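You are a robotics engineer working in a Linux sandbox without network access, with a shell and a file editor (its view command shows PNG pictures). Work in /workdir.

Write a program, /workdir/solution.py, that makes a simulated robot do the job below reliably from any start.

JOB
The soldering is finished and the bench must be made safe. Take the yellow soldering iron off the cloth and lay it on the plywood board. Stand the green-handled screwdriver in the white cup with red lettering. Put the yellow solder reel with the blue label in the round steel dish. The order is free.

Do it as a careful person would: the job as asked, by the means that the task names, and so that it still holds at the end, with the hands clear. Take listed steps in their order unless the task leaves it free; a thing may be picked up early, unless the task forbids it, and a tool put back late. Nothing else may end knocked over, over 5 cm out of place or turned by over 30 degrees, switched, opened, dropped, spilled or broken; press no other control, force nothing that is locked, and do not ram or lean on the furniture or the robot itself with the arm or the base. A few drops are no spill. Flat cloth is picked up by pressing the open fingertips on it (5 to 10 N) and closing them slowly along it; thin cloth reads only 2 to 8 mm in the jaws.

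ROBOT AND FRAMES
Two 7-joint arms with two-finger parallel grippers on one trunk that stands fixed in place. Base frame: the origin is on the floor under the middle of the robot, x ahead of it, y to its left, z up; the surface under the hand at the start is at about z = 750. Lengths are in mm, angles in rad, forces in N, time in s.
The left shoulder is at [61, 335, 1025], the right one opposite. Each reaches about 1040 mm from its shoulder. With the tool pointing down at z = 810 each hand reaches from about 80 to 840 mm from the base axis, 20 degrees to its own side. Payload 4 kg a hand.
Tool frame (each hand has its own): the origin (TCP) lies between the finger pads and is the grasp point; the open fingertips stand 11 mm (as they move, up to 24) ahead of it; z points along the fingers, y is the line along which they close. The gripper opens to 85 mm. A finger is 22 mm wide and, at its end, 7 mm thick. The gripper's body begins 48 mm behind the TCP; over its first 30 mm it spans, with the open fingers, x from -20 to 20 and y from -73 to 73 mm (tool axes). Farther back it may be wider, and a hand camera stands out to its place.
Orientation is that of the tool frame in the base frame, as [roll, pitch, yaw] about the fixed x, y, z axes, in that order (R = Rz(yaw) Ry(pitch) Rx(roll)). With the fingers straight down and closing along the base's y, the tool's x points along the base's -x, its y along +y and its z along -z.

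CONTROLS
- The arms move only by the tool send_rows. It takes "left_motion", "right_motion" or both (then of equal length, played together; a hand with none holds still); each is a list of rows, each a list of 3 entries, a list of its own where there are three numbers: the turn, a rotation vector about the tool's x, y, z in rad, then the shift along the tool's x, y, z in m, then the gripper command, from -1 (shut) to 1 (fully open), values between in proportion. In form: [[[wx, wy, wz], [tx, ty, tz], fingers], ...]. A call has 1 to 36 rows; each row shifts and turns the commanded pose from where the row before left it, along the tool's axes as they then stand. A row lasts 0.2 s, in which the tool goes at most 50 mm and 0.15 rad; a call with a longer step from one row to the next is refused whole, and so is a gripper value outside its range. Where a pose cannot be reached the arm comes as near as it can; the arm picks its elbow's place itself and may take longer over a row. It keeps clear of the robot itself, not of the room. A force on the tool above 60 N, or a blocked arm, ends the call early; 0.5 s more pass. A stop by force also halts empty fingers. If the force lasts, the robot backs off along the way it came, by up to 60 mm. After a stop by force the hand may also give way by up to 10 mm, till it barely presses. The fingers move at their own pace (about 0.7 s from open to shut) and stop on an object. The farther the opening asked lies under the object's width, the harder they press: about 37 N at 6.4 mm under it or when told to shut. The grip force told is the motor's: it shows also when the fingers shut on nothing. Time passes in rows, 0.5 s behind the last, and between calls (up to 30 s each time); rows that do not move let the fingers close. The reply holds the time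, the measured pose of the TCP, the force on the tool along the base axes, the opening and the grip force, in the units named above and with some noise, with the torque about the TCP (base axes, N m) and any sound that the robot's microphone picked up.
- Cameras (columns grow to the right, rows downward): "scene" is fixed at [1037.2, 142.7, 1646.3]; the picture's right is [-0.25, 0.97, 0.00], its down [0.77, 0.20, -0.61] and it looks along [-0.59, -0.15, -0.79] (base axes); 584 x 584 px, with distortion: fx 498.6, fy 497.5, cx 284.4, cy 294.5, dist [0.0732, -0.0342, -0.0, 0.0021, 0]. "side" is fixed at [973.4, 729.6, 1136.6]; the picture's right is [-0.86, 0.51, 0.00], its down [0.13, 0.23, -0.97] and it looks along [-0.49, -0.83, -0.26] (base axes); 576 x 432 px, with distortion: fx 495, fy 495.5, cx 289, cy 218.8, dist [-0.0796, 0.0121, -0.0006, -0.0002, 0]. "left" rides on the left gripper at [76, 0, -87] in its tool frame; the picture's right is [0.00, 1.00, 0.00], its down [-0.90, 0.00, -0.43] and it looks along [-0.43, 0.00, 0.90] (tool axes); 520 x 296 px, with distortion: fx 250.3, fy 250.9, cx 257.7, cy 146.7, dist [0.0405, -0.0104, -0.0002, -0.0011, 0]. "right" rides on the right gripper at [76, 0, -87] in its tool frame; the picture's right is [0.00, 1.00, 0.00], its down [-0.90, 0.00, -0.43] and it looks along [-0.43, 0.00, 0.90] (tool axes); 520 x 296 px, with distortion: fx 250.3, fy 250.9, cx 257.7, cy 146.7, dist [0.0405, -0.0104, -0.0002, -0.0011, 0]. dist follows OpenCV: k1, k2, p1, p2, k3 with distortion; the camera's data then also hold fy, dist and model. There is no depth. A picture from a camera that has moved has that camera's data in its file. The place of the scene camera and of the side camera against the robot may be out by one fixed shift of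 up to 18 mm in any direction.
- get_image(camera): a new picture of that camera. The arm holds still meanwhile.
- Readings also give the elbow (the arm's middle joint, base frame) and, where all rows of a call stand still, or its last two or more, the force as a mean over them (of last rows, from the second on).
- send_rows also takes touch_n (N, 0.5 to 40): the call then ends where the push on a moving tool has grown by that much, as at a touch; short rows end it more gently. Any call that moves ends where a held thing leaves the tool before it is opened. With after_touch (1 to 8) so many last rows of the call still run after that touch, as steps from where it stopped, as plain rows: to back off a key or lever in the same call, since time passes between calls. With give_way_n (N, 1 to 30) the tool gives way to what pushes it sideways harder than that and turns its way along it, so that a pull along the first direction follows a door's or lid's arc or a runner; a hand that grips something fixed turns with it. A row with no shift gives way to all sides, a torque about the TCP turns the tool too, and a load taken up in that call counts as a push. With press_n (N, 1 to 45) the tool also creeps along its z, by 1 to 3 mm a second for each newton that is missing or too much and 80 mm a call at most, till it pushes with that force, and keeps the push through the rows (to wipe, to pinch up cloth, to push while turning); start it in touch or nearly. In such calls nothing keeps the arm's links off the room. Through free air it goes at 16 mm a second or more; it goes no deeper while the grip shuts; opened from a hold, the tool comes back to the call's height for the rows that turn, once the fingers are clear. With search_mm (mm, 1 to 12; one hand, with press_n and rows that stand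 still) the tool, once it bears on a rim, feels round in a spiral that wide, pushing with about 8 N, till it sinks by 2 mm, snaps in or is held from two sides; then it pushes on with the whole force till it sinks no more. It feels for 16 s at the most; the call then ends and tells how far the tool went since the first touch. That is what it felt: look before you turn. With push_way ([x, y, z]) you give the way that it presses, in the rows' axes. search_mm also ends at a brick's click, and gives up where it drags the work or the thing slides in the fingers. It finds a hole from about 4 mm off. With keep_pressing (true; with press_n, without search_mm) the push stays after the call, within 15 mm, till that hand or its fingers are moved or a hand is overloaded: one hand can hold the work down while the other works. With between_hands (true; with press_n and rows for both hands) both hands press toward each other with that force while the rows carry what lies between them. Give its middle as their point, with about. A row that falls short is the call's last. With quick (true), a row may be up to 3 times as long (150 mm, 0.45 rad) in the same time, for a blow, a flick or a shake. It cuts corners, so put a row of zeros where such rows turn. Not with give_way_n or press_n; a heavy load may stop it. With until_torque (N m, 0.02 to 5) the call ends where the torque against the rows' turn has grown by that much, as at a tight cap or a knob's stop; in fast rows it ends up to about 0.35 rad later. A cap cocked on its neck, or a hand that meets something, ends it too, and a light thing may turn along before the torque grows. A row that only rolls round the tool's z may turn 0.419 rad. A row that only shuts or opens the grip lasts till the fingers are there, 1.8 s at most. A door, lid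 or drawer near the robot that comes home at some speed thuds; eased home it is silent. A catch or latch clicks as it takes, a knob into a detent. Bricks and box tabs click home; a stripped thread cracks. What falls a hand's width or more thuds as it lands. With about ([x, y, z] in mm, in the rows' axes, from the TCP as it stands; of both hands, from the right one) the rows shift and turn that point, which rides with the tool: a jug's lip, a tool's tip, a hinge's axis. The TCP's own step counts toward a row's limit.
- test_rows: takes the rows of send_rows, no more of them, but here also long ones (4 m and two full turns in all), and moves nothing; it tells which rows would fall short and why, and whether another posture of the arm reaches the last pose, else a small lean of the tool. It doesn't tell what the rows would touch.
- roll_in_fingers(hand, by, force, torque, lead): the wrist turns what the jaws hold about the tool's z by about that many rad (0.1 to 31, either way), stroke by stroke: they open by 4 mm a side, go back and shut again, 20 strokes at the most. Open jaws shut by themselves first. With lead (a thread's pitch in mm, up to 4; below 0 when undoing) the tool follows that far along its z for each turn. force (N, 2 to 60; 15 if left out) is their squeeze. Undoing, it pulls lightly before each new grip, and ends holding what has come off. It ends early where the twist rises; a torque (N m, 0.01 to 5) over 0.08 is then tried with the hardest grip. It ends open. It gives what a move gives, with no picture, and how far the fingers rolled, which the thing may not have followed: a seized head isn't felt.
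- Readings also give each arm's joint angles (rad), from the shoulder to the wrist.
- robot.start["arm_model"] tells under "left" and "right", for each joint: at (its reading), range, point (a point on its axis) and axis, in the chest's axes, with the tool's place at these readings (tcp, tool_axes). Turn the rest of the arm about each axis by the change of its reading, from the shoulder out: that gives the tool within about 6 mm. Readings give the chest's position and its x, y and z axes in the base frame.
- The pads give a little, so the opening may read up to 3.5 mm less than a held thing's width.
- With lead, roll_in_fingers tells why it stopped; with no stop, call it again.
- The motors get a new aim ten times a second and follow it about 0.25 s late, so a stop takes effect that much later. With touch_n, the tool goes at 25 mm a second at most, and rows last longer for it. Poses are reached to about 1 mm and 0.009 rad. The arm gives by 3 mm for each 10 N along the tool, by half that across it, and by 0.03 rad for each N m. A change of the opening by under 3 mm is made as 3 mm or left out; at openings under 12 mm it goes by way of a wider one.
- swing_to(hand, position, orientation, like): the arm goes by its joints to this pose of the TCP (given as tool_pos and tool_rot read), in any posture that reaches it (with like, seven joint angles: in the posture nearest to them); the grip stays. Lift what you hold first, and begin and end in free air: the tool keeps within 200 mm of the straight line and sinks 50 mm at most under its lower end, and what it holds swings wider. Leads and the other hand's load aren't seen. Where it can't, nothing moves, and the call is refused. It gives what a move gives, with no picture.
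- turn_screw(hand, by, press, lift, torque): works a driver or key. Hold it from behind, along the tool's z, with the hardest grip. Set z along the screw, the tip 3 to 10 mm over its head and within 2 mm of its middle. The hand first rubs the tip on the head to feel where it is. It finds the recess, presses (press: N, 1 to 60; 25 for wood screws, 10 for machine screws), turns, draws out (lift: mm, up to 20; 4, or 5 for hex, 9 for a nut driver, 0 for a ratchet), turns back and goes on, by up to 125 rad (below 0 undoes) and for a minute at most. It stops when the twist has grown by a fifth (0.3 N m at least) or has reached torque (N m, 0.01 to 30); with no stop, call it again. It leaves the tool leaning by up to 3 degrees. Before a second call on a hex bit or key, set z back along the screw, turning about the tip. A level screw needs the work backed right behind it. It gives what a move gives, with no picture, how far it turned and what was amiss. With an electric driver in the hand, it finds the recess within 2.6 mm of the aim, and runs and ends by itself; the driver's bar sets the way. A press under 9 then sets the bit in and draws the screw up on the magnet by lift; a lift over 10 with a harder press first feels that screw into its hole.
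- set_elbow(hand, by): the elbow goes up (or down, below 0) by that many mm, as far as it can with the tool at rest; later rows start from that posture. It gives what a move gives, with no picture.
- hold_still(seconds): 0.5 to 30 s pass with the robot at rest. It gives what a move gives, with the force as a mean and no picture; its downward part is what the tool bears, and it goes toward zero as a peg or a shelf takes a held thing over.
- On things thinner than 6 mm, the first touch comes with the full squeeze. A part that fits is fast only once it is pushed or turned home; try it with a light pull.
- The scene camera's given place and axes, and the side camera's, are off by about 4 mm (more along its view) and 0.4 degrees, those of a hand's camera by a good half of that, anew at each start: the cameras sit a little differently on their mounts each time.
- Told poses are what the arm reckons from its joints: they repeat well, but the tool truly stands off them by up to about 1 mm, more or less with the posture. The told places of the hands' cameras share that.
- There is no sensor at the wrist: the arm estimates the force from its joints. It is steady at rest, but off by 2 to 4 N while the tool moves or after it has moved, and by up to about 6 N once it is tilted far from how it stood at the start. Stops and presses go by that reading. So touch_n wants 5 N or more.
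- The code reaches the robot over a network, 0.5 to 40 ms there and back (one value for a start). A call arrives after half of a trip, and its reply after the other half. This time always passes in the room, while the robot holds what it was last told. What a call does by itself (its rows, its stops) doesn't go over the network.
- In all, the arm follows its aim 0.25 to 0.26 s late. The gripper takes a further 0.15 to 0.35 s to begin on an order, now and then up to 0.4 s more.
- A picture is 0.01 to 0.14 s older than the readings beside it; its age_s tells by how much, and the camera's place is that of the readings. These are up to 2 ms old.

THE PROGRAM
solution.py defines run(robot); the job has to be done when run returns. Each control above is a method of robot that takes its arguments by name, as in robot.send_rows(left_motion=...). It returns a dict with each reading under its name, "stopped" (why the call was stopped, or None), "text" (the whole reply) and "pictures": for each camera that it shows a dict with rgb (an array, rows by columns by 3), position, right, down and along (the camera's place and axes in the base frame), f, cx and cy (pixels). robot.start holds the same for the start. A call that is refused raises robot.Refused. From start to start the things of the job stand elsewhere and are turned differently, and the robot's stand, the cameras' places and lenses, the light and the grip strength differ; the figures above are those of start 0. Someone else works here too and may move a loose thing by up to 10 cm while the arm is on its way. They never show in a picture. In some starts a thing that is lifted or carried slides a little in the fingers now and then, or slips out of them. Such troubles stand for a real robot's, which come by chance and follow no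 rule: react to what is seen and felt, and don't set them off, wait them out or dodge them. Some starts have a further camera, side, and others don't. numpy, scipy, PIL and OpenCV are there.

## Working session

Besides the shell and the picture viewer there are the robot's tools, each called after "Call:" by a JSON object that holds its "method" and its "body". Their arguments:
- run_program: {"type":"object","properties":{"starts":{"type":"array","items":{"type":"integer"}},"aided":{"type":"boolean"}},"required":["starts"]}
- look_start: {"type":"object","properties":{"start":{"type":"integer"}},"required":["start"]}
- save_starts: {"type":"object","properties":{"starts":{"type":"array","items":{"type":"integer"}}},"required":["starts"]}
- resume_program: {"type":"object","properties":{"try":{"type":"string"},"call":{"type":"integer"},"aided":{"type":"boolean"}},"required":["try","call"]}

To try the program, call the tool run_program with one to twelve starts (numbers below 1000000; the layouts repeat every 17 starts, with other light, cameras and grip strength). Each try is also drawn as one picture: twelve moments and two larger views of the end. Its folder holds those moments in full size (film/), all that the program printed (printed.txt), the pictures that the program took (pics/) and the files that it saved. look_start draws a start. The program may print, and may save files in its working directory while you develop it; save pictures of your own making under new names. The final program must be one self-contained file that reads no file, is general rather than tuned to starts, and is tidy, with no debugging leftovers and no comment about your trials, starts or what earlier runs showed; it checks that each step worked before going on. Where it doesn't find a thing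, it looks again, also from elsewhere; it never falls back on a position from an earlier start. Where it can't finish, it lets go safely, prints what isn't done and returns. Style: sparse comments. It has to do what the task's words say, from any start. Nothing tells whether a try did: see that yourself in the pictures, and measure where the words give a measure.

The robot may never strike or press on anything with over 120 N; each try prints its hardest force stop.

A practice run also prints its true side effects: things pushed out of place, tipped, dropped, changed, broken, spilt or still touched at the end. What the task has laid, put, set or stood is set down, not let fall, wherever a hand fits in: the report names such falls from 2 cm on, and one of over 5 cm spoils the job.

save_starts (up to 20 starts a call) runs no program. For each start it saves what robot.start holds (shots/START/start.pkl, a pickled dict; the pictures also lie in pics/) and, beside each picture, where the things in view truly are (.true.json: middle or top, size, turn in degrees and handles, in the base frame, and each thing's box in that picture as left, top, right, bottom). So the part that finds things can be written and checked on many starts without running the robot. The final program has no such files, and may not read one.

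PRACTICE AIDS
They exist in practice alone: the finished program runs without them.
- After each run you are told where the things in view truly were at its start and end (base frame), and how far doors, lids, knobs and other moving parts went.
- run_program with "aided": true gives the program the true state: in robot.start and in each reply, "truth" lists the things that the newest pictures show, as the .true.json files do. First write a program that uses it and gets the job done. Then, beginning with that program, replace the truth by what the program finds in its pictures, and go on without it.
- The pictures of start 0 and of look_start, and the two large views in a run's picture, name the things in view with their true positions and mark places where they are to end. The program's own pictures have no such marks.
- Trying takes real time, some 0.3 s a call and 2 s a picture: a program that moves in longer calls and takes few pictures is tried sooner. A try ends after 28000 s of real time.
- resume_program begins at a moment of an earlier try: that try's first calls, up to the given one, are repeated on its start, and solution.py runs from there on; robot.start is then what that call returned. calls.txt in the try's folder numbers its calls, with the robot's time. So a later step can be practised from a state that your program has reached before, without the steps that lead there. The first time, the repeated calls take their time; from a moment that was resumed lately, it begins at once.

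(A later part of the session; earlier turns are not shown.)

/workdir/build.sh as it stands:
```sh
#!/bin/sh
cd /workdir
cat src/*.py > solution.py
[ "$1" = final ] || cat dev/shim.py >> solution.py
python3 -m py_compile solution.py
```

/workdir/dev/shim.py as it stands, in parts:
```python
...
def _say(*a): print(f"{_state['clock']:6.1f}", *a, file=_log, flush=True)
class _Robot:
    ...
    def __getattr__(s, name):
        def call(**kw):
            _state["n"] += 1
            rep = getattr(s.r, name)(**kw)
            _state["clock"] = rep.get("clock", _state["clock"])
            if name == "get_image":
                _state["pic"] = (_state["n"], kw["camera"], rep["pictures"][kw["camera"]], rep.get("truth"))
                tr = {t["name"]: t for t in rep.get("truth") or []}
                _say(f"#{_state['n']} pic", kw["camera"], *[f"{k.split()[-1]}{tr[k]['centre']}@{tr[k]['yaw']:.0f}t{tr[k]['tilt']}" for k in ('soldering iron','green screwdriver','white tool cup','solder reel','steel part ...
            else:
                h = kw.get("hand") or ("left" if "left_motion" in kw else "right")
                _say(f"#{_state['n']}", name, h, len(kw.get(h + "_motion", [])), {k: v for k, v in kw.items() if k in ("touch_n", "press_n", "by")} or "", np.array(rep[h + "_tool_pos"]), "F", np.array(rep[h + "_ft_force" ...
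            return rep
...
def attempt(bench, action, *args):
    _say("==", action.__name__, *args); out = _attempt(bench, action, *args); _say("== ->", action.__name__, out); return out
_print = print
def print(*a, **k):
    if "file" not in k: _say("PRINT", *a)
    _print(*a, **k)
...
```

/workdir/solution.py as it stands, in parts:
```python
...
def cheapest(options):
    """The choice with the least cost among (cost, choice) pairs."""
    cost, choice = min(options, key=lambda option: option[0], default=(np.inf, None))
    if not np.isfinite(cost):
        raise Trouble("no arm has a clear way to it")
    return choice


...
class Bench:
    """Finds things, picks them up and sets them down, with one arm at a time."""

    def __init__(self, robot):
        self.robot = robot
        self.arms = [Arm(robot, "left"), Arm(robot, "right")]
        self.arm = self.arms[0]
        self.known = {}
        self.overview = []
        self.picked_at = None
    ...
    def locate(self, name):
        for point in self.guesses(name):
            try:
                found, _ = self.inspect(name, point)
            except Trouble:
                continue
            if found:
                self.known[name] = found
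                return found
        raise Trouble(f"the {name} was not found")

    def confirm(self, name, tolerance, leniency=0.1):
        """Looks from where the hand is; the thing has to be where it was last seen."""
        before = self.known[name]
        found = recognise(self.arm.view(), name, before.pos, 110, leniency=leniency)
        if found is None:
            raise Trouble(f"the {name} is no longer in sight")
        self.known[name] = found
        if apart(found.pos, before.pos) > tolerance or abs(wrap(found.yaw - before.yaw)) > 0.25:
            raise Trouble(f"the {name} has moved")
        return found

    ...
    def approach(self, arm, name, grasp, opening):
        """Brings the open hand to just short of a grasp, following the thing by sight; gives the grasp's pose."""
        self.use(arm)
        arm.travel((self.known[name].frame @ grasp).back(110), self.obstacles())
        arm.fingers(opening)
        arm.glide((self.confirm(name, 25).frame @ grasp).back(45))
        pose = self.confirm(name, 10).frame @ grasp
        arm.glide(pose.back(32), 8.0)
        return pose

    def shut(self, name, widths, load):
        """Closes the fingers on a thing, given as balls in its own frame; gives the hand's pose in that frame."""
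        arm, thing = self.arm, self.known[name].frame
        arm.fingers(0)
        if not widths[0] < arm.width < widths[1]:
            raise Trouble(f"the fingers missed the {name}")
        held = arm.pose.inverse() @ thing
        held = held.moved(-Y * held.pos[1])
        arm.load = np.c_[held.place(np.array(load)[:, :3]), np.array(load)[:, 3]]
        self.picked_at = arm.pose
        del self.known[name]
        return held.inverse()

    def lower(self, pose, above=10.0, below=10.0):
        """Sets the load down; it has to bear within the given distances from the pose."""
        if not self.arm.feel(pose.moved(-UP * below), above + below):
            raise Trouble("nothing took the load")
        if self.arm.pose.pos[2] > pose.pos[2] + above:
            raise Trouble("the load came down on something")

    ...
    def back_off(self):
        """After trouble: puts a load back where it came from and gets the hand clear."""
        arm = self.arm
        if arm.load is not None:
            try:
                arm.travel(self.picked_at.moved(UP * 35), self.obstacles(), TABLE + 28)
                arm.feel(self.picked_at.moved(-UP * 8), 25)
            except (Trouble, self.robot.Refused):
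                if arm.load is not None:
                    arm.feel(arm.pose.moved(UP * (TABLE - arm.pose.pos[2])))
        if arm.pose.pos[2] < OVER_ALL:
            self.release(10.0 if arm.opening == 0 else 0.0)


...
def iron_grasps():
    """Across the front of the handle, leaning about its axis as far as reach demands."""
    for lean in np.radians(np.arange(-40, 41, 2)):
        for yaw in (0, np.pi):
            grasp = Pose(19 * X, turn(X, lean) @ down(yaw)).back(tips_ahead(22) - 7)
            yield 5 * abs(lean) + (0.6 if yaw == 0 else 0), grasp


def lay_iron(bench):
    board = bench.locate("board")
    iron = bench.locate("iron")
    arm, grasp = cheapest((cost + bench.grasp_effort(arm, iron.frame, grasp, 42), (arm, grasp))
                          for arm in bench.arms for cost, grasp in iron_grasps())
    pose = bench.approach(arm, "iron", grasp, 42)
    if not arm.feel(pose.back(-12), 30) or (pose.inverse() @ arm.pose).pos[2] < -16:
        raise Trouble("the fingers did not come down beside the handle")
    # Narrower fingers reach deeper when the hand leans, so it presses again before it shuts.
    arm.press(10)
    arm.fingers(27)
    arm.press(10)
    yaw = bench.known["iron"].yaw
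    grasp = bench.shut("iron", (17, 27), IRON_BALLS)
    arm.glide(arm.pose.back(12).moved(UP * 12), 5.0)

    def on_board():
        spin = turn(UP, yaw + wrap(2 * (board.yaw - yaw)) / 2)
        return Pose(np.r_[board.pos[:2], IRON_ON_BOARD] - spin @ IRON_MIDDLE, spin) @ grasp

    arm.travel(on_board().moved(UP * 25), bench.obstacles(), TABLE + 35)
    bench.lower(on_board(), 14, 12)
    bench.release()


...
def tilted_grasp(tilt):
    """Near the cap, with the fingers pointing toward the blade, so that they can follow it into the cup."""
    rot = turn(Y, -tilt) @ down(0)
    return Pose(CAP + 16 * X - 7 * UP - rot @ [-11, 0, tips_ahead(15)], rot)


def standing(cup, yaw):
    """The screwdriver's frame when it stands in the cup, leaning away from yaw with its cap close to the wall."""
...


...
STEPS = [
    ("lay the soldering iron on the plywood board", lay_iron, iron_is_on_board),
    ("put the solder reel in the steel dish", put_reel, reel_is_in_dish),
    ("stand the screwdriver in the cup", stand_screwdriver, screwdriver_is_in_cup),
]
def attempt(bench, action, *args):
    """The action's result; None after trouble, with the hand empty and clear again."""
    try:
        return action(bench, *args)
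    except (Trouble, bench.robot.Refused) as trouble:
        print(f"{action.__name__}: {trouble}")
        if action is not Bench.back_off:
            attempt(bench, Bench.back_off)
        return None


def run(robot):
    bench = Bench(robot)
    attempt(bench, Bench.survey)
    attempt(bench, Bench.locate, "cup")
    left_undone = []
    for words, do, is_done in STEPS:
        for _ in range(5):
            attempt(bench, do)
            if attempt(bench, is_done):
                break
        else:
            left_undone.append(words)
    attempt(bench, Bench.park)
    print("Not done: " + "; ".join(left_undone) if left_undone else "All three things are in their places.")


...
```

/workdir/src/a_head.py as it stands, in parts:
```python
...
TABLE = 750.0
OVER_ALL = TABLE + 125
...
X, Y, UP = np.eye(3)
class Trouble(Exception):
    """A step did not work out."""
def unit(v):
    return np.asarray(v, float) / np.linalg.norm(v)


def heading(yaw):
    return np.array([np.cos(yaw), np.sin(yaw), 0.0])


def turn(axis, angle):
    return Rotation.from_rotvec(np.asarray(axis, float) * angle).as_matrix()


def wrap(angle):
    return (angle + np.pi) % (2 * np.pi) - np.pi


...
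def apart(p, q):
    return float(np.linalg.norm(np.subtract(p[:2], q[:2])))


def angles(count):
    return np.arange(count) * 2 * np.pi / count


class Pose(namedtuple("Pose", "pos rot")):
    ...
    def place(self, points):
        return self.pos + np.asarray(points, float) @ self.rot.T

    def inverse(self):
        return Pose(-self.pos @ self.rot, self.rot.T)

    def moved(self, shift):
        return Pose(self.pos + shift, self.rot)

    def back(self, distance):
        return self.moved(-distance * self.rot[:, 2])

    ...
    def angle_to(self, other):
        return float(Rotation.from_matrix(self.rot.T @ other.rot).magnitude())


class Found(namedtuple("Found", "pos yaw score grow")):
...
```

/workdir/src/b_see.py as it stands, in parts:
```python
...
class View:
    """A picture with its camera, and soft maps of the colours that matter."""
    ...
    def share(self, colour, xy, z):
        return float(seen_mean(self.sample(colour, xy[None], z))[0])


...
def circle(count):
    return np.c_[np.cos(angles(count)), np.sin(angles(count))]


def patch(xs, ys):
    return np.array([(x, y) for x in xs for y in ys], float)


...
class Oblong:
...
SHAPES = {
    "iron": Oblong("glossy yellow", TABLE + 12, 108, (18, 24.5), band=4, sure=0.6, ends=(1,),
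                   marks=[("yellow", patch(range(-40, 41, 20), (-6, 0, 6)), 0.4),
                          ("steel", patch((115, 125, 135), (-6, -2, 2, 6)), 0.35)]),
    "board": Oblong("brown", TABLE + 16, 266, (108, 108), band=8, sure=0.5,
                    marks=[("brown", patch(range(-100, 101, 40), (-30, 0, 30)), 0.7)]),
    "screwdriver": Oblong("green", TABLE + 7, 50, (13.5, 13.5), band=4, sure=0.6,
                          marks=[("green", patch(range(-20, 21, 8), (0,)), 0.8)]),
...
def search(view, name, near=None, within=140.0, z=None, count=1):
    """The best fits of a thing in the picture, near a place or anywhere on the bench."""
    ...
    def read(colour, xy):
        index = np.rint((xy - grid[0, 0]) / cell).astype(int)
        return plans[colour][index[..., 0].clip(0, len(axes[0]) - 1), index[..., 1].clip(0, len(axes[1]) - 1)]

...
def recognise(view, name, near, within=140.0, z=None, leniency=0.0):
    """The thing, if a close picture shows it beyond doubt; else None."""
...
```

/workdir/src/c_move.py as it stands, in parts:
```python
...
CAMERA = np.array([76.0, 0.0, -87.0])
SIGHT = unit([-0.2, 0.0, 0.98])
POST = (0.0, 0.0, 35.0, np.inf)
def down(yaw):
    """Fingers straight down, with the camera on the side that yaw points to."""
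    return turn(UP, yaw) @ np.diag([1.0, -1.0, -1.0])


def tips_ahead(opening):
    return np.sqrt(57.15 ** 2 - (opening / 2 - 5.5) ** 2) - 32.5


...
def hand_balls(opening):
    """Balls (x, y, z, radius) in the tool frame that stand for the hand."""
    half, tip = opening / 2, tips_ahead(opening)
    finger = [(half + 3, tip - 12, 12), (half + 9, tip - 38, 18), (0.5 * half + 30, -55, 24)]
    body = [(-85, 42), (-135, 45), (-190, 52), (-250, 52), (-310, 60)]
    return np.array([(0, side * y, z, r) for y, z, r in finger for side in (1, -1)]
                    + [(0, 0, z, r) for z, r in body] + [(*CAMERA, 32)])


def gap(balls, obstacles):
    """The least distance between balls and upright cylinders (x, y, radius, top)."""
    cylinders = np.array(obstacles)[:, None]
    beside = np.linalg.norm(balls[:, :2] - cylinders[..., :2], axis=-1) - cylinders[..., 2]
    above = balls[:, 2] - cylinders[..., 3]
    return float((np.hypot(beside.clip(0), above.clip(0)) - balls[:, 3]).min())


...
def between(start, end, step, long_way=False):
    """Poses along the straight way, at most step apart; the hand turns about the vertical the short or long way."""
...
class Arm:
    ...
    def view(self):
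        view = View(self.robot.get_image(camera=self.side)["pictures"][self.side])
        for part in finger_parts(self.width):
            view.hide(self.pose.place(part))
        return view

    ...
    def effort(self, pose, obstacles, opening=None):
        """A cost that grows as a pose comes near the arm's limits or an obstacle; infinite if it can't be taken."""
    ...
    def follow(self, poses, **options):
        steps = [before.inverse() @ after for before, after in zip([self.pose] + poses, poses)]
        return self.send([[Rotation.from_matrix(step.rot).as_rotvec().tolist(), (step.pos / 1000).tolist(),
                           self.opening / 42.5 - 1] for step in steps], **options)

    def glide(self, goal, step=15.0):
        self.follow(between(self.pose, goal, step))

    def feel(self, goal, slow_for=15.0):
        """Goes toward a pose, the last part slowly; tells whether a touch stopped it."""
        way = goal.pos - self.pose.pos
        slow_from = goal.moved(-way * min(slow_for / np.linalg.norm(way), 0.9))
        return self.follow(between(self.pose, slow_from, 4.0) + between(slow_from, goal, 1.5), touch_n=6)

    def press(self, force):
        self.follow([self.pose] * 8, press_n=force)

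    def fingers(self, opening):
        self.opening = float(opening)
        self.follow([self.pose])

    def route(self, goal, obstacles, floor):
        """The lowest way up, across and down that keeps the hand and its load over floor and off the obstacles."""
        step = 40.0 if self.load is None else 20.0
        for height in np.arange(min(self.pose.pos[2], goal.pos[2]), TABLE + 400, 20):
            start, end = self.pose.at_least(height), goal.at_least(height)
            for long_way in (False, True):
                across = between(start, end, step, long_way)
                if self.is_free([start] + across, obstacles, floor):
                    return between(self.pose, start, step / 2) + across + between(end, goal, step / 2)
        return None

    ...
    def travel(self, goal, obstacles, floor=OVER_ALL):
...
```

```bash
cd /workdir; python3 - <<'E'
s=open('src/c_move.py').read()
s=s.replace('''    body = [(-85, 42), (-135, 45), (-190, 52), (-250, 52), (-310, 60)]
    return np.array([(0, side * y, z, r) for y, z, r in finger for side in (1, -1)]
                    + [(0, 0, z, r) for z, r in body] + [(*CAMERA, 32)])
''','''    body = [(-85, 42), (-135, 45), (-190, 50), (-250, 50), (-310, 60)]
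    fittings = [(*CAMERA, 30), (60, 25, -152, 25), (60, -25, -152, 25), (-42, 0, -92, 22)]
    return np.array([(0, side * y, z, r) for y, z, r in finger for side in (1, -1)]
                    + [(0, 0, z, r) for z, r in body] + fittings)
''')
s=s.replace('''    def feel(self, goal, slow_for=15.0):''','''    def creep(self, goal):
        if self.follow(between(self.pose, goal, 5.0), touch_n=8):
            raise Trouble("the hand met something on its way")

    def feel(self, goal, slow_for):''')
open('src/c_move.py','w').write(s)
E
cat > src/d_job.py <<'E'
# ---------------------------------------------------------------- the bench

BULK = {"cup": (50, TABLE + 107), "reel": (28, TABLE + 28), "dish": (34, TABLE + 15)}
BOARD_HALF, BOARD_HEIGHT = np.array([133.0, 54.0]), 18.0
SWEEP = patch((330, 560, 790), (-450, -150, 150, 450))

Held = namedtuple("Held", "name in_hand taken_at")


def least(options):
    """The (cost, choice) pair with the least cost."""
    return min(options, key=lambda option: option[0], default=(np.inf, None))


def choose(options):
    cost, choice = least(options)
    if not np.isfinite(cost):
        raise Trouble("no arm has a clear way to it")
    return choice


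def placed_balls(pose, balls):
    balls = np.array(balls, float)
    return np.c_[pose.place(balls[:, :3]), balls[:, 3]]


class Bench:
    """Finds things, picks them up and sets them down, with one arm at a time."""

    def __init__(self, robot):
        self.robot = robot
        self.arms = [Arm(robot, "left"), Arm(robot, "right")]
        self.arm = self.arms[0]
        self.known = {}
        self.overview = []
        self.held = None
        self.handled = False

    def obstacles(self, *ignored):
        return [(*found.pos[:2], *BULK[name]) for name, found in self.known.items()
                if name in BULK and name not in ignored]

    def level(self, name, point):
        """The height at which a thing shows if it lies at a point."""
        board = self.known.get("board")
        if board and name != "board" and (np.abs(board.frame.inverse().place(point)[:2]) < BOARD_HALF).all():
            return SHAPES[name].z + BOARD_HEIGHT
        return SHAPES[name].z

    def use(self, arm):
        if arm is not self.arm:
            self.arm.park()
        self.arm = arm

    def park(self):
        for arm in sorted(self.arms, key=lambda arm: arm is not self.arm):
            arm.park()
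            arm.open()

    def survey(self):
        self.park()
        scene = View(self.robot.get_image(camera="scene")["pictures"]["scene"])
        self.overview = [scene] + [arm.view() for arm in self.arms]

    def look_at(self, point, distance, yaws=angles(12)):
        """A picture of a point from a pose that is easy to take, with the camera toward one of the yaws."""
        options = []
        for arm in self.arms:
            inward = np.cross(UP, unit((arm.shoulder - point) * [1, 1, 0]))
            for yaw, lean in patch(yaws, (0.0, 0.25, 0.5, 0.75)):
                rot = turn(inward, lean) @ down(yaw)
                pose = Pose(point - rot @ (CAMERA + distance * SIGHT), rot)
                if pose.pos[2] > OVER_ALL + 20:
                    options.append((arm.effort(pose, self.obstacles(), 85) + 3 * lean + 0.3 * (arm is not self.arm)
                                    + 0.1 * pose.angle_to(arm.pose), (arm, pose)))
        arm, pose = choose(options)
        self.use(arm)
        arm.open()
        arm.travel(pose, self.obstacles())
        return arm.view()

    def inspect(self, name, guess):
        """Goes to look closely, with a long thing lying across the picture; gives it (or None) and the picture."""
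        for _ in range(3):
            across = guess.yaw + np.pi / 2 + patch((0, np.pi), (-0.3, 0, 0.3)).sum(1)
            view = self.look_at(guess.pos, 350 if name == "board" else 260,
                                across if name in ("board", "iron") else angles(12))
            z = self.level(name, guess.pos)
            found = recognise(view, name, guess.pos, z=z, leniency=0.2)
            if found is None:
                break
            if apart(found.pos, guess.pos) < 60 and abs(np.sin(found.yaw - guess.yaw)) < 0.7 + (name == "screwdriver") \
                    and z == self.level(name, found.pos):
                return (found if found.score > SHAPES[name].sure else None), view
            guess = found
        return None, view

    def guesses(self, name):
        """Places worth a close look: where it last was, what the overview suggests, then all over the bench."""
        if name in self.known:
            yield self.known.pop(name)
        else:
            yield from likely(name, self.overview)[:2]
        self.survey()
        yield from likely(name, self.overview)[:4]
        for spot in SWEEP:
            yield from likely(name, [self.look_at(np.r_[spot, TABLE], 380)], 0.4)[:1]

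    def locate(self, name):
        for guess in self.guesses(name):
            try:
                found, _ = self.inspect(name, guess)
            except Trouble:
                continue
            if found:
                self.known[name] = found
                return found
        raise Trouble(f"the {name} was not found")

    def sight(self, name, leniency=0.1):
        """Looks from where the hand is; tells how far the thing has got from where it was last seen."""
        before = self.known[name]
        found = recognise(self.arm.view(), name, before.pos, 120, before.pos[2], leniency)
        if found is None:
            raise Trouble(f"the {name} is no longer in sight")
        self.known[name] = found
        return apart(found.pos, before.pos) + 40 * abs(wrap(found.yaw - before.yaw))

    def confirm(self, name, tolerance):
        if self.sight(name) > tolerance:
            raise Trouble(f"the {name} has moved")
        return self.known[name]

    def grasp_effort(self, arm, frame, grasp, opening):
        others = [body for body in self.obstacles() if apart(body, frame.pos) > 12]
        return max(arm.effort((frame @ grasp).back(back), others, opening) for back in (0, 50, 110))

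    def approach(self, arm, name, grasp, opening):
        """Brings the open hand to just short of a grasp, following the thing by sight; gives the grasp's pose."""
        self.use(arm)
        arm.travel((self.known[name].frame @ grasp).back(110), self.obstacles())
        arm.fingers(opening)
        arm.creep((self.confirm(name, 25).frame @ grasp).back(45))
        pose = self.confirm(name, 12).frame @ grasp
        arm.creep(pose.back(32))
        return pose

    def shut(self, name, widths, balls):
        """Closes the fingers on a thing, given as balls in its own frame; gives the hand's pose in that frame."""
        arm = self.arm
        arm.fingers(0)
        if not widths[0] < arm.width < widths[1]:
            raise Trouble(f"the fingers missed the {name}")
        in_hand = arm.pose.inverse() @ self.known.pop(name).frame
        in_hand = in_hand.moved(-Y * in_hand.pos[1])
        arm.load = placed_balls(in_hand, balls)
        self.held, self.handled = Held(name, in_hand, arm.pose), True
        return in_hand.inverse()

    def lower(self, pose, above, below):
        """Sets the load down; it has to bear within the given distances from the pose."""
        if not self.arm.feel(pose.moved(-UP * below), above + below):
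            raise Trouble("nothing took the load")
        if self.arm.pose.pos[2] > pose.pos[2] + above:
            raise Trouble("the load came down on something")

    def note_parting(self):
        if self.held:
            name, frame = self.held.name, self.arm.pose @ self.held.in_hand
            yaw = np.arctan2(frame.rot[1, 0], frame.rot[0, 0]) if isinstance(SHAPES[name], Oblong) else 0.0
            self.known[name] = Found(np.r_[frame.pos[:2], self.level(name, frame.pos)], yaw, 0.0, 0.0)
        self.held = self.arm.load = None

    def release(self, slack):
        arm = self.arm
        self.note_parting()
        if slack:
            arm.fingers(min(arm.width + slack, 85))
        arm.follow(between(arm.pose, arm.pose.back(30), 8.0) + between(arm.pose.back(30), arm.pose.back(100), 20.0))

    def back_off(self):
        """After trouble: puts a load back where it came from and gets the hand clear."""
        arm = self.arm
        if arm.load is not None:
            try:
                arm.travel(self.held.taken_at.moved(UP * 40), self.obstacles(), TABLE + 25)
                arm.feel(self.held.taken_at.moved(-UP * 10), 30)
            except (Trouble, self.robot.Refused):
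                if arm.load is not None:
                    arm.feel(arm.pose.moved(UP * (TABLE - arm.pose.pos[2])), 15)
        self.note_parting()
        if arm.pose.pos[2] < OVER_ALL or arm.opening == 0:
            self.release(10 if arm.opening == 0 else 0)


# ---------------------------------------------------------------- the iron

IRON_MIDDLE = np.array([39.0, 18.0, 0.0])
IRON_BALLS = [(x, 0, 0, 12) for x in range(-60, 151, 30)]


def iron_grasps():
    """Across the front of the handle, leaning about its axis as far as reach demands."""
    for lean, yaw in patch(np.radians(np.arange(-40, 41, 2)), (0, np.pi)):
        grasp = Pose(19 * X, turn(X, lean) @ down(yaw)).back(tips_ahead(22) - 7)
        yield 5 * abs(lean) + (1.0 if yaw == 0 else 0.0), grasp


def lay_iron(bench):
    board = bench.locate("board")
    iron = bench.locate("iron")
    arm, grasp = choose((cost + bench.grasp_effort(arm, iron.frame, grasp, 42), (arm, grasp))
                        for arm in bench.arms for cost, grasp in iron_grasps())
    pose = bench.approach(arm, "iron", grasp, 42)
    if not arm.feel(pose.back(-16), 34):
        raise Trouble("the fingers did not come down beside the handle")
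    iron = bench.confirm("iron", 14)
    # Narrower fingers reach deeper when the hand leans, so it presses again before it shuts.
    arm.press(10)
    arm.fingers(27)
    arm.press(10)
    grasp = bench.shut("iron", (17, 27), IRON_BALLS)
    arm.glide(arm.pose.back(12).moved(UP * 12), 5.0)
    spin = turn(UP, iron.yaw + wrap(2 * (board.yaw - iron.yaw)) / 2)
    pose = Pose(np.r_[board.pos[:2], bench.level("iron", board.pos)] - spin @ IRON_MIDDLE, spin) @ grasp
    arm.travel(pose.moved(UP * 25), bench.obstacles(), TABLE + 35)
    bench.lower(pose, 14, 12)
    bench.release(10)


def iron_is_on_board(bench):
    board, view = bench.inspect("board", bench.known["board"])
    iron = board and recognise(view, "iron", board.pos, z=bench.level("iron", board.pos), leniency=0.1)
    if not iron:
        return False
    bench.known.update(board=board, iron=iron)
    ends = (board.frame.inverse() @ iron.frame).place([-54 * X, 153 * X])
    return bool((np.abs(ends[:, :2]) < BOARD_HALF - [0, 12]).all())


# ---------------------------------------------------------------- the reel

DISH_FLOOR = 2.0


def reel_grasps():
    """From above, with the fingertips high enough on the reel to clear the rim of the dish."""
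    return [Pose(UP * (tips_ahead(51) - 11), down(yaw)) for yaw in angles(24)]


def short_of(pose, distance, height):
    """Where a held reel leaves the dish in the camera's sight."""
    return pose.moved(UP * height - distance * pose.rot[:, 0])


def reel_set_down(bench, arm, coming_from):
    """The easiest pose in which to set the reel into the dish, with its cost."""
    inside = Pose(np.r_[bench.known["dish"].pos[:2], SHAPES["reel"].z + DISH_FLOOR], np.eye(3))
    others = bench.obstacles("dish", "reel")
    return least((max(arm.effort(pose, others, 66), arm.effort(short_of(pose, 70, 45), others, 52))
                  + 0.15 * pose.angle_to(coming_from), pose) for pose in (inside @ grasp for grasp in reel_grasps()))


def put_reel(bench):
    if "dish" not in bench.known:
        bench.locate("dish")
    reel = bench.locate("reel")
    picks = {arm: least((bench.grasp_effort(arm, reel.frame, grasp, 76) + 0.1 * grasp.angle_to(arm.pose), grasp)
                        for grasp in reel_grasps()) for arm in bench.arms}
    arm, grasp = choose((cost + reel_set_down(bench, arm, grasp)[0] + 0.3 * (arm is not bench.arm), (arm, grasp))
                        for arm, (cost, grasp) in picks.items())
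    arm.creep(bench.approach(arm, "reel", grasp, 76))
    bench.confirm("reel", 8)
    height = bench.shut("reel", (42, 56), [(0, 0, -13, 15), (0, 0, 0, 26)]).pos[2]
    arm.glide(arm.pose.moved(UP * 35), 8.0)
    for _ in range(4):
        arm.travel(short_of(choose([reel_set_down(bench, arm, arm.pose)]), 70, 45), bench.obstacles(), TABLE + 25)
        view = arm.view()
        guess = bench.known.pop("dish")
        dish = recognise(view, "dish", guess.pos, leniency=0.15)
        if dish is None:
            raise Trouble("the dish is no longer in sight")
        bench.known["dish"] = dish
        if apart(dish.pos, guess.pos) > 20:
            continue
        pose = Pose(np.r_[dish.pos[:2], SHAPES["reel"].z + DISH_FLOOR + height], arm.pose.rot)
        arm.glide(short_of(pose, 48, 30))
        # Dish and reel are measured in one picture, so that the camera's own error drops out.
        view = arm.view()
        again = recognise(view, "dish", dish.pos, 30, leniency=0.15)
        reel = recognise(view, "reel", arm.pose.pos, 25, arm.pose.pos[2] - height, leniency=0.25)
        if again and reel and apart(again.pos, dish.pos) < 5:
            pose = Pose(np.r_[(arm.pose.pos + again.pos - reel.pos)[:2], pose.pos[2]], arm.pose.rot)
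            arm.glide(pose.moved(UP * 22), 10.0)
            bench.lower(pose, 8, 8)
            bench.release(12)
            return
    raise Trouble("the reel could not be lined up with the dish")


def reel_is_in_dish(bench):
    """The reel covers the place where the dish was last seen, and no empty dish stands near."""
    dish = bench.known.get("dish")
    if dish is None or apart(dish.pos, bench.known["reel"].pos) > 60:
        return False
    reel, view = bench.inspect("reel", dish)
    empty = recognise(view, "dish", dish.pos)
    if empty:
        bench.known["dish"] = empty
    return bool(reel) and not empty and apart(reel.pos, dish.pos) < 7


# ---------------------------------------------------------------- the screwdriver

CAP, BLADE = -33.0 * X, 79.0 * X
SCREWDRIVER_BALLS = [(x, 0, 0, 8) for x in (-25, 0, 25, 50, 75)]
CUP_FLOOR = TABLE + 3
GRASP_TILT, STAND_LEAN = np.radians(30), np.radians(12)


def tilted_grasp():
    """Near the cap, with the fingers pointing toward the blade, so that they can follow it into the cup."""
    rot = turn(Y, -GRASP_TILT) @ down(0)
    return Pose(CAP + 16 * X - 7 * UP - rot @ [-11, 0, tips_ahead(15)], rot)


def upright_grasps():
    return [Pose(UP * (11 * abs(lean) - 7), turn(Y, lean) @ down(yaw)).back(tips_ahead(15))
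            for lean, yaw in patch((-0.3, 0.0, 0.3), (0, np.pi))]


def standing(cup, yaw):
    """The screwdriver's frame when it stands in the cup, leaning away from yaw with its cap close to the wall."""
    rot = turn(UP, yaw) @ turn(Y, np.pi / 2 - STAND_LEAN)
    return Pose(np.r_[cup.pos[:2], CUP_FLOOR] - 10 * heading(yaw) - rot @ BLADE, rot)


def before_cup(pose):
    """Where the camera sees the whole rim, on the way to a pose in the cup."""
    return pose.moved(UP * 130 - 75 * unit(pose.rot[:, 2] * [1, 1, 0]))


def way_into_cup(bench, arm, grasp):
    """The easiest side from which to stand the screwdriver in the cup, with its cost."""
    options = []
    for yaw in angles(24):
        pose = standing(bench.known["cup"], yaw) @ grasp
        stops = pose, pose.moved(UP * 130), before_cup(pose)
        options.append((max(arm.effort(stop, bench.obstacles("cup"), 24) for stop in stops), yaw))
    return least(options)


def take_screwdriver(bench, arm, grasp):
    pose = bench.approach(arm, "screwdriver", grasp, 36)
    if not arm.feel(pose.back(-10), 22) or (pose.inverse() @ arm.pose).pos[2] < -9:
        raise Trouble("the fingers did not come down beside the handle")
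    bench.confirm("screwdriver", 10)
    grasp = bench.shut("screwdriver", (10, 19), SCREWDRIVER_BALLS)
    arm.glide(arm.pose.moved(UP * 35), 8.0)
    return grasp


def turn_screwdriver(bench, awkwardness):
    """Lays the screwdriver down again close by, so that it is less awkward to take with a tilted hand."""
    lying = bench.known["screwdriver"]
    arm, grasp = choose((bench.grasp_effort(arm, lying.frame, grasp, 36) + 2 * abs(grasp.rot[0, 2]), (arm, grasp))
                        for arm in bench.arms for grasp in upright_grasps())

    def cost(place):
        off_strip = abs(place.pos[0] - 365) > max(75, abs(lying.pos[0] - 365))
        if off_strip or gap(placed_balls(place.frame, SCREWDRIVER_BALLS), bench.obstacles() + [POST]) < 25:
            return np.inf
        return (bench.grasp_effort(arm, place.frame, grasp, 36) + awkwardness(place.frame)
                + 0.1 * abs(wrap(place.yaw - lying.yaw)) + 0.004 * apart(place.pos, lying.pos))

    shifts = [np.zeros(3)] + [70 * heading(yaw) for yaw in angles(6)]
    places = [lying._replace(pos=lying.pos + shift, yaw=yaw) for shift in shifts for yaw in angles(18)]
    pose = choose((cost(place), place) for place in places).frame @ take_screwdriver(bench, arm, grasp)
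    arm.travel(pose.moved(UP * 30), bench.obstacles(), TABLE + 25)
    bench.lower(pose, 12, 10)
    bench.release(14)


def stand_screwdriver(bench):
    bench.locate("cup")
    bench.locate("screwdriver")
    grasp = tilted_grasp()
    into_cup = {arm: way_into_cup(bench, arm, grasp)[0] for arm in bench.arms}

    def easiest(frame):
        return least((bench.grasp_effort(arm, frame, grasp, 36) + into_cup[arm], arm) for arm in bench.arms)

    if easiest(bench.known["screwdriver"].frame)[0] > min(into_cup.values()) + 1.2:
        turn_screwdriver(bench, lambda frame: easiest(frame)[0])
        bench.locate("screwdriver")
    arm = choose([easiest(bench.known["screwdriver"].frame)])
    grasp = take_screwdriver(bench, arm, grasp)
    for _ in range(4):
        yaw = choose([way_into_cup(bench, arm, grasp)])
        arm.travel(before_cup(standing(bench.known["cup"], yaw) @ grasp), bench.obstacles(), TABLE + 25)
        if bench.sight("cup", 0.2) > 20:
            continue
        arm.glide((standing(bench.known["cup"], yaw) @ grasp).moved(UP * 130))
        if bench.sight("cup", 0.2) > 15:
            continue
        arm.creep((standing(bench.known["cup"], yaw) @ grasp).moved(UP * 50))
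        if bench.sight("cup", 0.2) > 15:
            continue
        pose = standing(bench.known["cup"], yaw) @ grasp
        arm.creep(pose.moved(UP * 30))
        bench.lower(pose, 12, 12)
        bench.release(7)
        return
    raise Trouble("the screwdriver could not be lined up with the cup")


def screwdriver_is_in_cup(bench):
    """Green shows inside the rim, from where the hand is or from one of three sides."""
    point = bench.known["cup"].pos
    if apart(point, bench.known["screwdriver"].pos) > 150:
        return False
    opening = np.concatenate([radius * circle(3 * radius) for radius in range(2, 44, 2)])
    for yaw in (None, *angles(3)):
        view = bench.arm.view() if yaw is None else bench.look_at(point, 260, yaw + np.array([-0.5, 0.0, 0.5]))
        cup = recognise(view, "cup", point, leniency=0.2)
        if cup and view.share("green", cup.pos[:2] + opening, cup.pos[2]) > 0.012:
            return True
    return False


# ---------------------------------------------------------------- the job

STEPS = [
    ("lay the soldering iron on the plywood board", lay_iron, iron_is_on_board),
    ("put the solder reel in the steel dish", put_reel, reel_is_in_dish),
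    ("stand the screwdriver in the cup", stand_screwdriver, screwdriver_is_in_cup),
]


def attempt(bench, action, *args):
    """The action's result; None after trouble, with the hand empty and clear again."""
    try:
        return action(bench, *args)
    except (Trouble, bench.robot.Refused) as trouble:
        print(f"{action.__name__}: {trouble}")
        if action is not Bench.back_off:
            attempt(bench, Bench.back_off)
        return None


def run(robot):
    bench = Bench(robot)
    attempt(bench, Bench.survey)
    attempt(bench, Bench.locate, "cup")
    left_undone = []
    for words, do, is_done in STEPS:
        for _ in range(6):
            bench.handled = False
            attempt(bench, do)
            if bench.handled and attempt(bench, is_done):
                break
        else:
            left_undone.append(words)
    attempt(bench, Bench.park)
    print("Not done: " + "; ".join(left_undone) if left_undone else "All three things are in their places.")
E
python3 - <<'E'
s=open('/workdir/src/b_see.py').read()
s=s.rstrip('\n')+'''


def likely(name, views, least_score=0.2):
    """Where distant pictures suggest the thing is, the places they agree on first."""
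    fits = [fit for view in views for fit in search(view, name, count=3) if fit.score > least_score]

    def support(fit):
        return sum(other.score ** 2 for other in fits if apart(fit.pos, other.pos) < 50), fit.score

    guesses = []
    for fit in sorted(fits, key=support, reverse=True):
        if all(apart(fit.pos, guess.pos) > 60 for guess in guesses):
            guesses.append(fit)
    return guesses


'''
open('/workdir/src/b_see.py','w').write(s)
s=open('/workdir/src/c_move.py').read()
s=s.replace('''    def route(self''','''    def open(self):
        if self.opening < 85:
            self.fingers(85)

    def route(self''')
open('/workdir/src/c_move.py','w').write(s)
s=open('/workdir/dev/shim.py').read()
s=s.replace('''_say(f"#{_state['n']} pic", kw["camera"], *[f"{k.split()[-1]}{tr[k]['centre']}@{tr[k]['yaw']:.0f}t{tr[k]['tilt']}" for k in ('soldering iron','green screwdriver','white tool cup','solder reel','steel parts dish') if k in tr])''',
'''now = {k: f"{k.split()[-1]}{[int(c) for c in tr[k]['centre']]}@{tr[k]['yaw']:.0f}t{tr[k]['tilt']}" for k in ('soldering iron','plywood work board','green screwdriver','white tool cup','solder reel','steel parts dish') if k in tr}
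                ch = [v for k, v in now.items() if _state.get(k) != v]; _state.update(now)
                if ch: _say(f"#{_state['n']} TRUE", *ch)''')
s=s.replace('''_say("== ->", action.__name__, out)''','''_say("== ->", action.__name__, out if isinstance(out, bool) else "")''')
open('/workdir/dev/shim.py','w').write(s)
E
./build.sh
```

```text
(no output)
```

Call:
{"method": "run_program", "body": {"starts": [0,3], "aided": true}}

```text
start 0: the program ran to its end; ended at 230 s after 121 calls; force stops 0; side effects: none; picture: runs/010_start0/film.png
truly, at the start (base frame, mm): soldering iron middle [854.0, 65.0, 762.0], turned 90.0 degrees; plywood work board middle [694.0, -20.0, 761.0], turned 90.0 degrees; green screwdriver middle [472.0, -157.0, 756.0], turned 148.0 degrees; white tool cup middle [342.0, -108.0, 803.0], turned 13.0 degrees; solder reel middle [323.0, 194.0, 763.0], turned 86.0 degrees; steel parts dish middle [403.0, 108.0, 757.0], turned -59.0 degrees; red screwdriver middle [575.0, 175.0, 756.0], turned 160.0 degrees; black board brush middle [555.0, 15.0, 758.0], turned 87.0 degrees
truly, at the end (base frame, mm): soldering iron middle [691.0, -29.0, 777.0], turned 93.0 degrees; plywood work board middle [694.0, -20.0, 761.0], turned 90.0 degrees; green screwdriver middle [353.0, -128.0, 808.0], turned 109.0 degrees; white tool cup middle [342.0, -108.0, 803.0], turned 13.0 degrees; solder reel middle [417.0, 106.0, 768.0], turned 78.0 degrees; steel parts dish middle [403.0, 109.0, 757.0], turned -59.0 degrees; flux tin middle [380.0, -400.0, 760.0], turned 90.0 degrees; dark phone mid-frame middle [350.0, 400.0, 753.0], turned 90.0 degrees; white adaptor box middle [565.0, -650.0, 780.0], turned 86.0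 degrees
truly, parts that move: tweezers leg turns from 0 (shut) to 5 (open) degrees: -0 at the start, -0 to -0 on the way, -0 at the end; far board screw turns from 0 (shut) to 360 (open) degrees: 0 at the start, 0 to 0 on the way, 0 at the end
put_reel: stopped in row 6 (right hand): the held thing left the tool; the commanded pose is now the measured one
stand_screwdriver: it slipped out of the fingers
All three things are in their places.

start 3: the program ran to its end; ended at 441 s after 216 calls; force stops 0; side effects: none; picture: runs/010_start3/film.png
truly, at the start (base frame, mm): soldering iron middle [804.0, 115.0, 762.0], turned 90.0 degrees; plywood work board middle [644.0, 30.0, 761.0], turned 90.0 degrees; green screwdriver middle [345.0, -63.0, 756.0], turned 73.0 degrees; white tool cup middle [263.0, -218.0, 803.0], turned -72.0 degrees; solder reel middle [275.0, 245.0, 763.0], turned 59.0 degrees; steel parts dish middle [374.0, 136.0, 757.0], turned 62.0 degrees; steel tweezers middle [514.0, -110.0, 754.0], turned 93.0 degrees; tweezers leg middle [520.0, -120.0, 754.0], turned to -0.0 degrees (shut 0.0, open 5.0); red screwdriver middle [525.0, 225.0, 756.0], turned 160.0 degrees; black board brush middle [505.0, 65.0, 758.0], turned 87.0 degrees; pale phone mid-frame middle [540.0, -330.0, 753.0], turned 95.0 degrees; flux tin middle [330.0, -350.0, 760.0], turned 90.0 degrees; iron stand middle [733.0, -153.0, 792.0], turned 90.0 degrees
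truly, at the end (base frame, mm): soldering iron middle [642.0, 33.0, 778.0], turned 93.0 degrees; plywood work board middle [644.0, 30.0, 761.0], turned 90.0 degrees; green screwdriver middle [270.0, -219.0, 795.0], turned 27.0 degrees; white tool cup middle [269.0, -217.0, 803.0], turned -73.0 degrees; solder reel middle [385.0, 129.0, 768.0], turned 58.0 degrees; steel parts dish middle [372.0, 137.0, 757.0], turned 62.0 degrees; dark phone mid-frame middle [300.0, 450.0, 753.0], turned 90.0 degrees; flux tin middle [330.0, -350.0, 760.0], turned 90.0 degrees; white adaptor box middle [515.0, -600.0, 780.0], turned 86.0 degrees; red glue box middle [625.0, 410.0, 810.0], turned 95.0 degrees; pale phone mid-frame middle [540.0, -330.0, 753.0], turned 95.0 degrees
truly, parts that move: tweezers leg turns from 0 (shut) to 5 (open) degrees: -0 at the start, -0 to -0 on the way, -0 at the end; far board screw turns from 0 (shut) to 360 (open) degrees: 0 at the start, 0 to 0 on the way, 0 at the end
stand_screwdriver: it slipped out of the fingers
stand_screwdriver: the hand met something on its way
stand_screwdriver: it slipped out of the fingers
stand_screwdriver: it slipped out of the fingers
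All three things are in their places.
```

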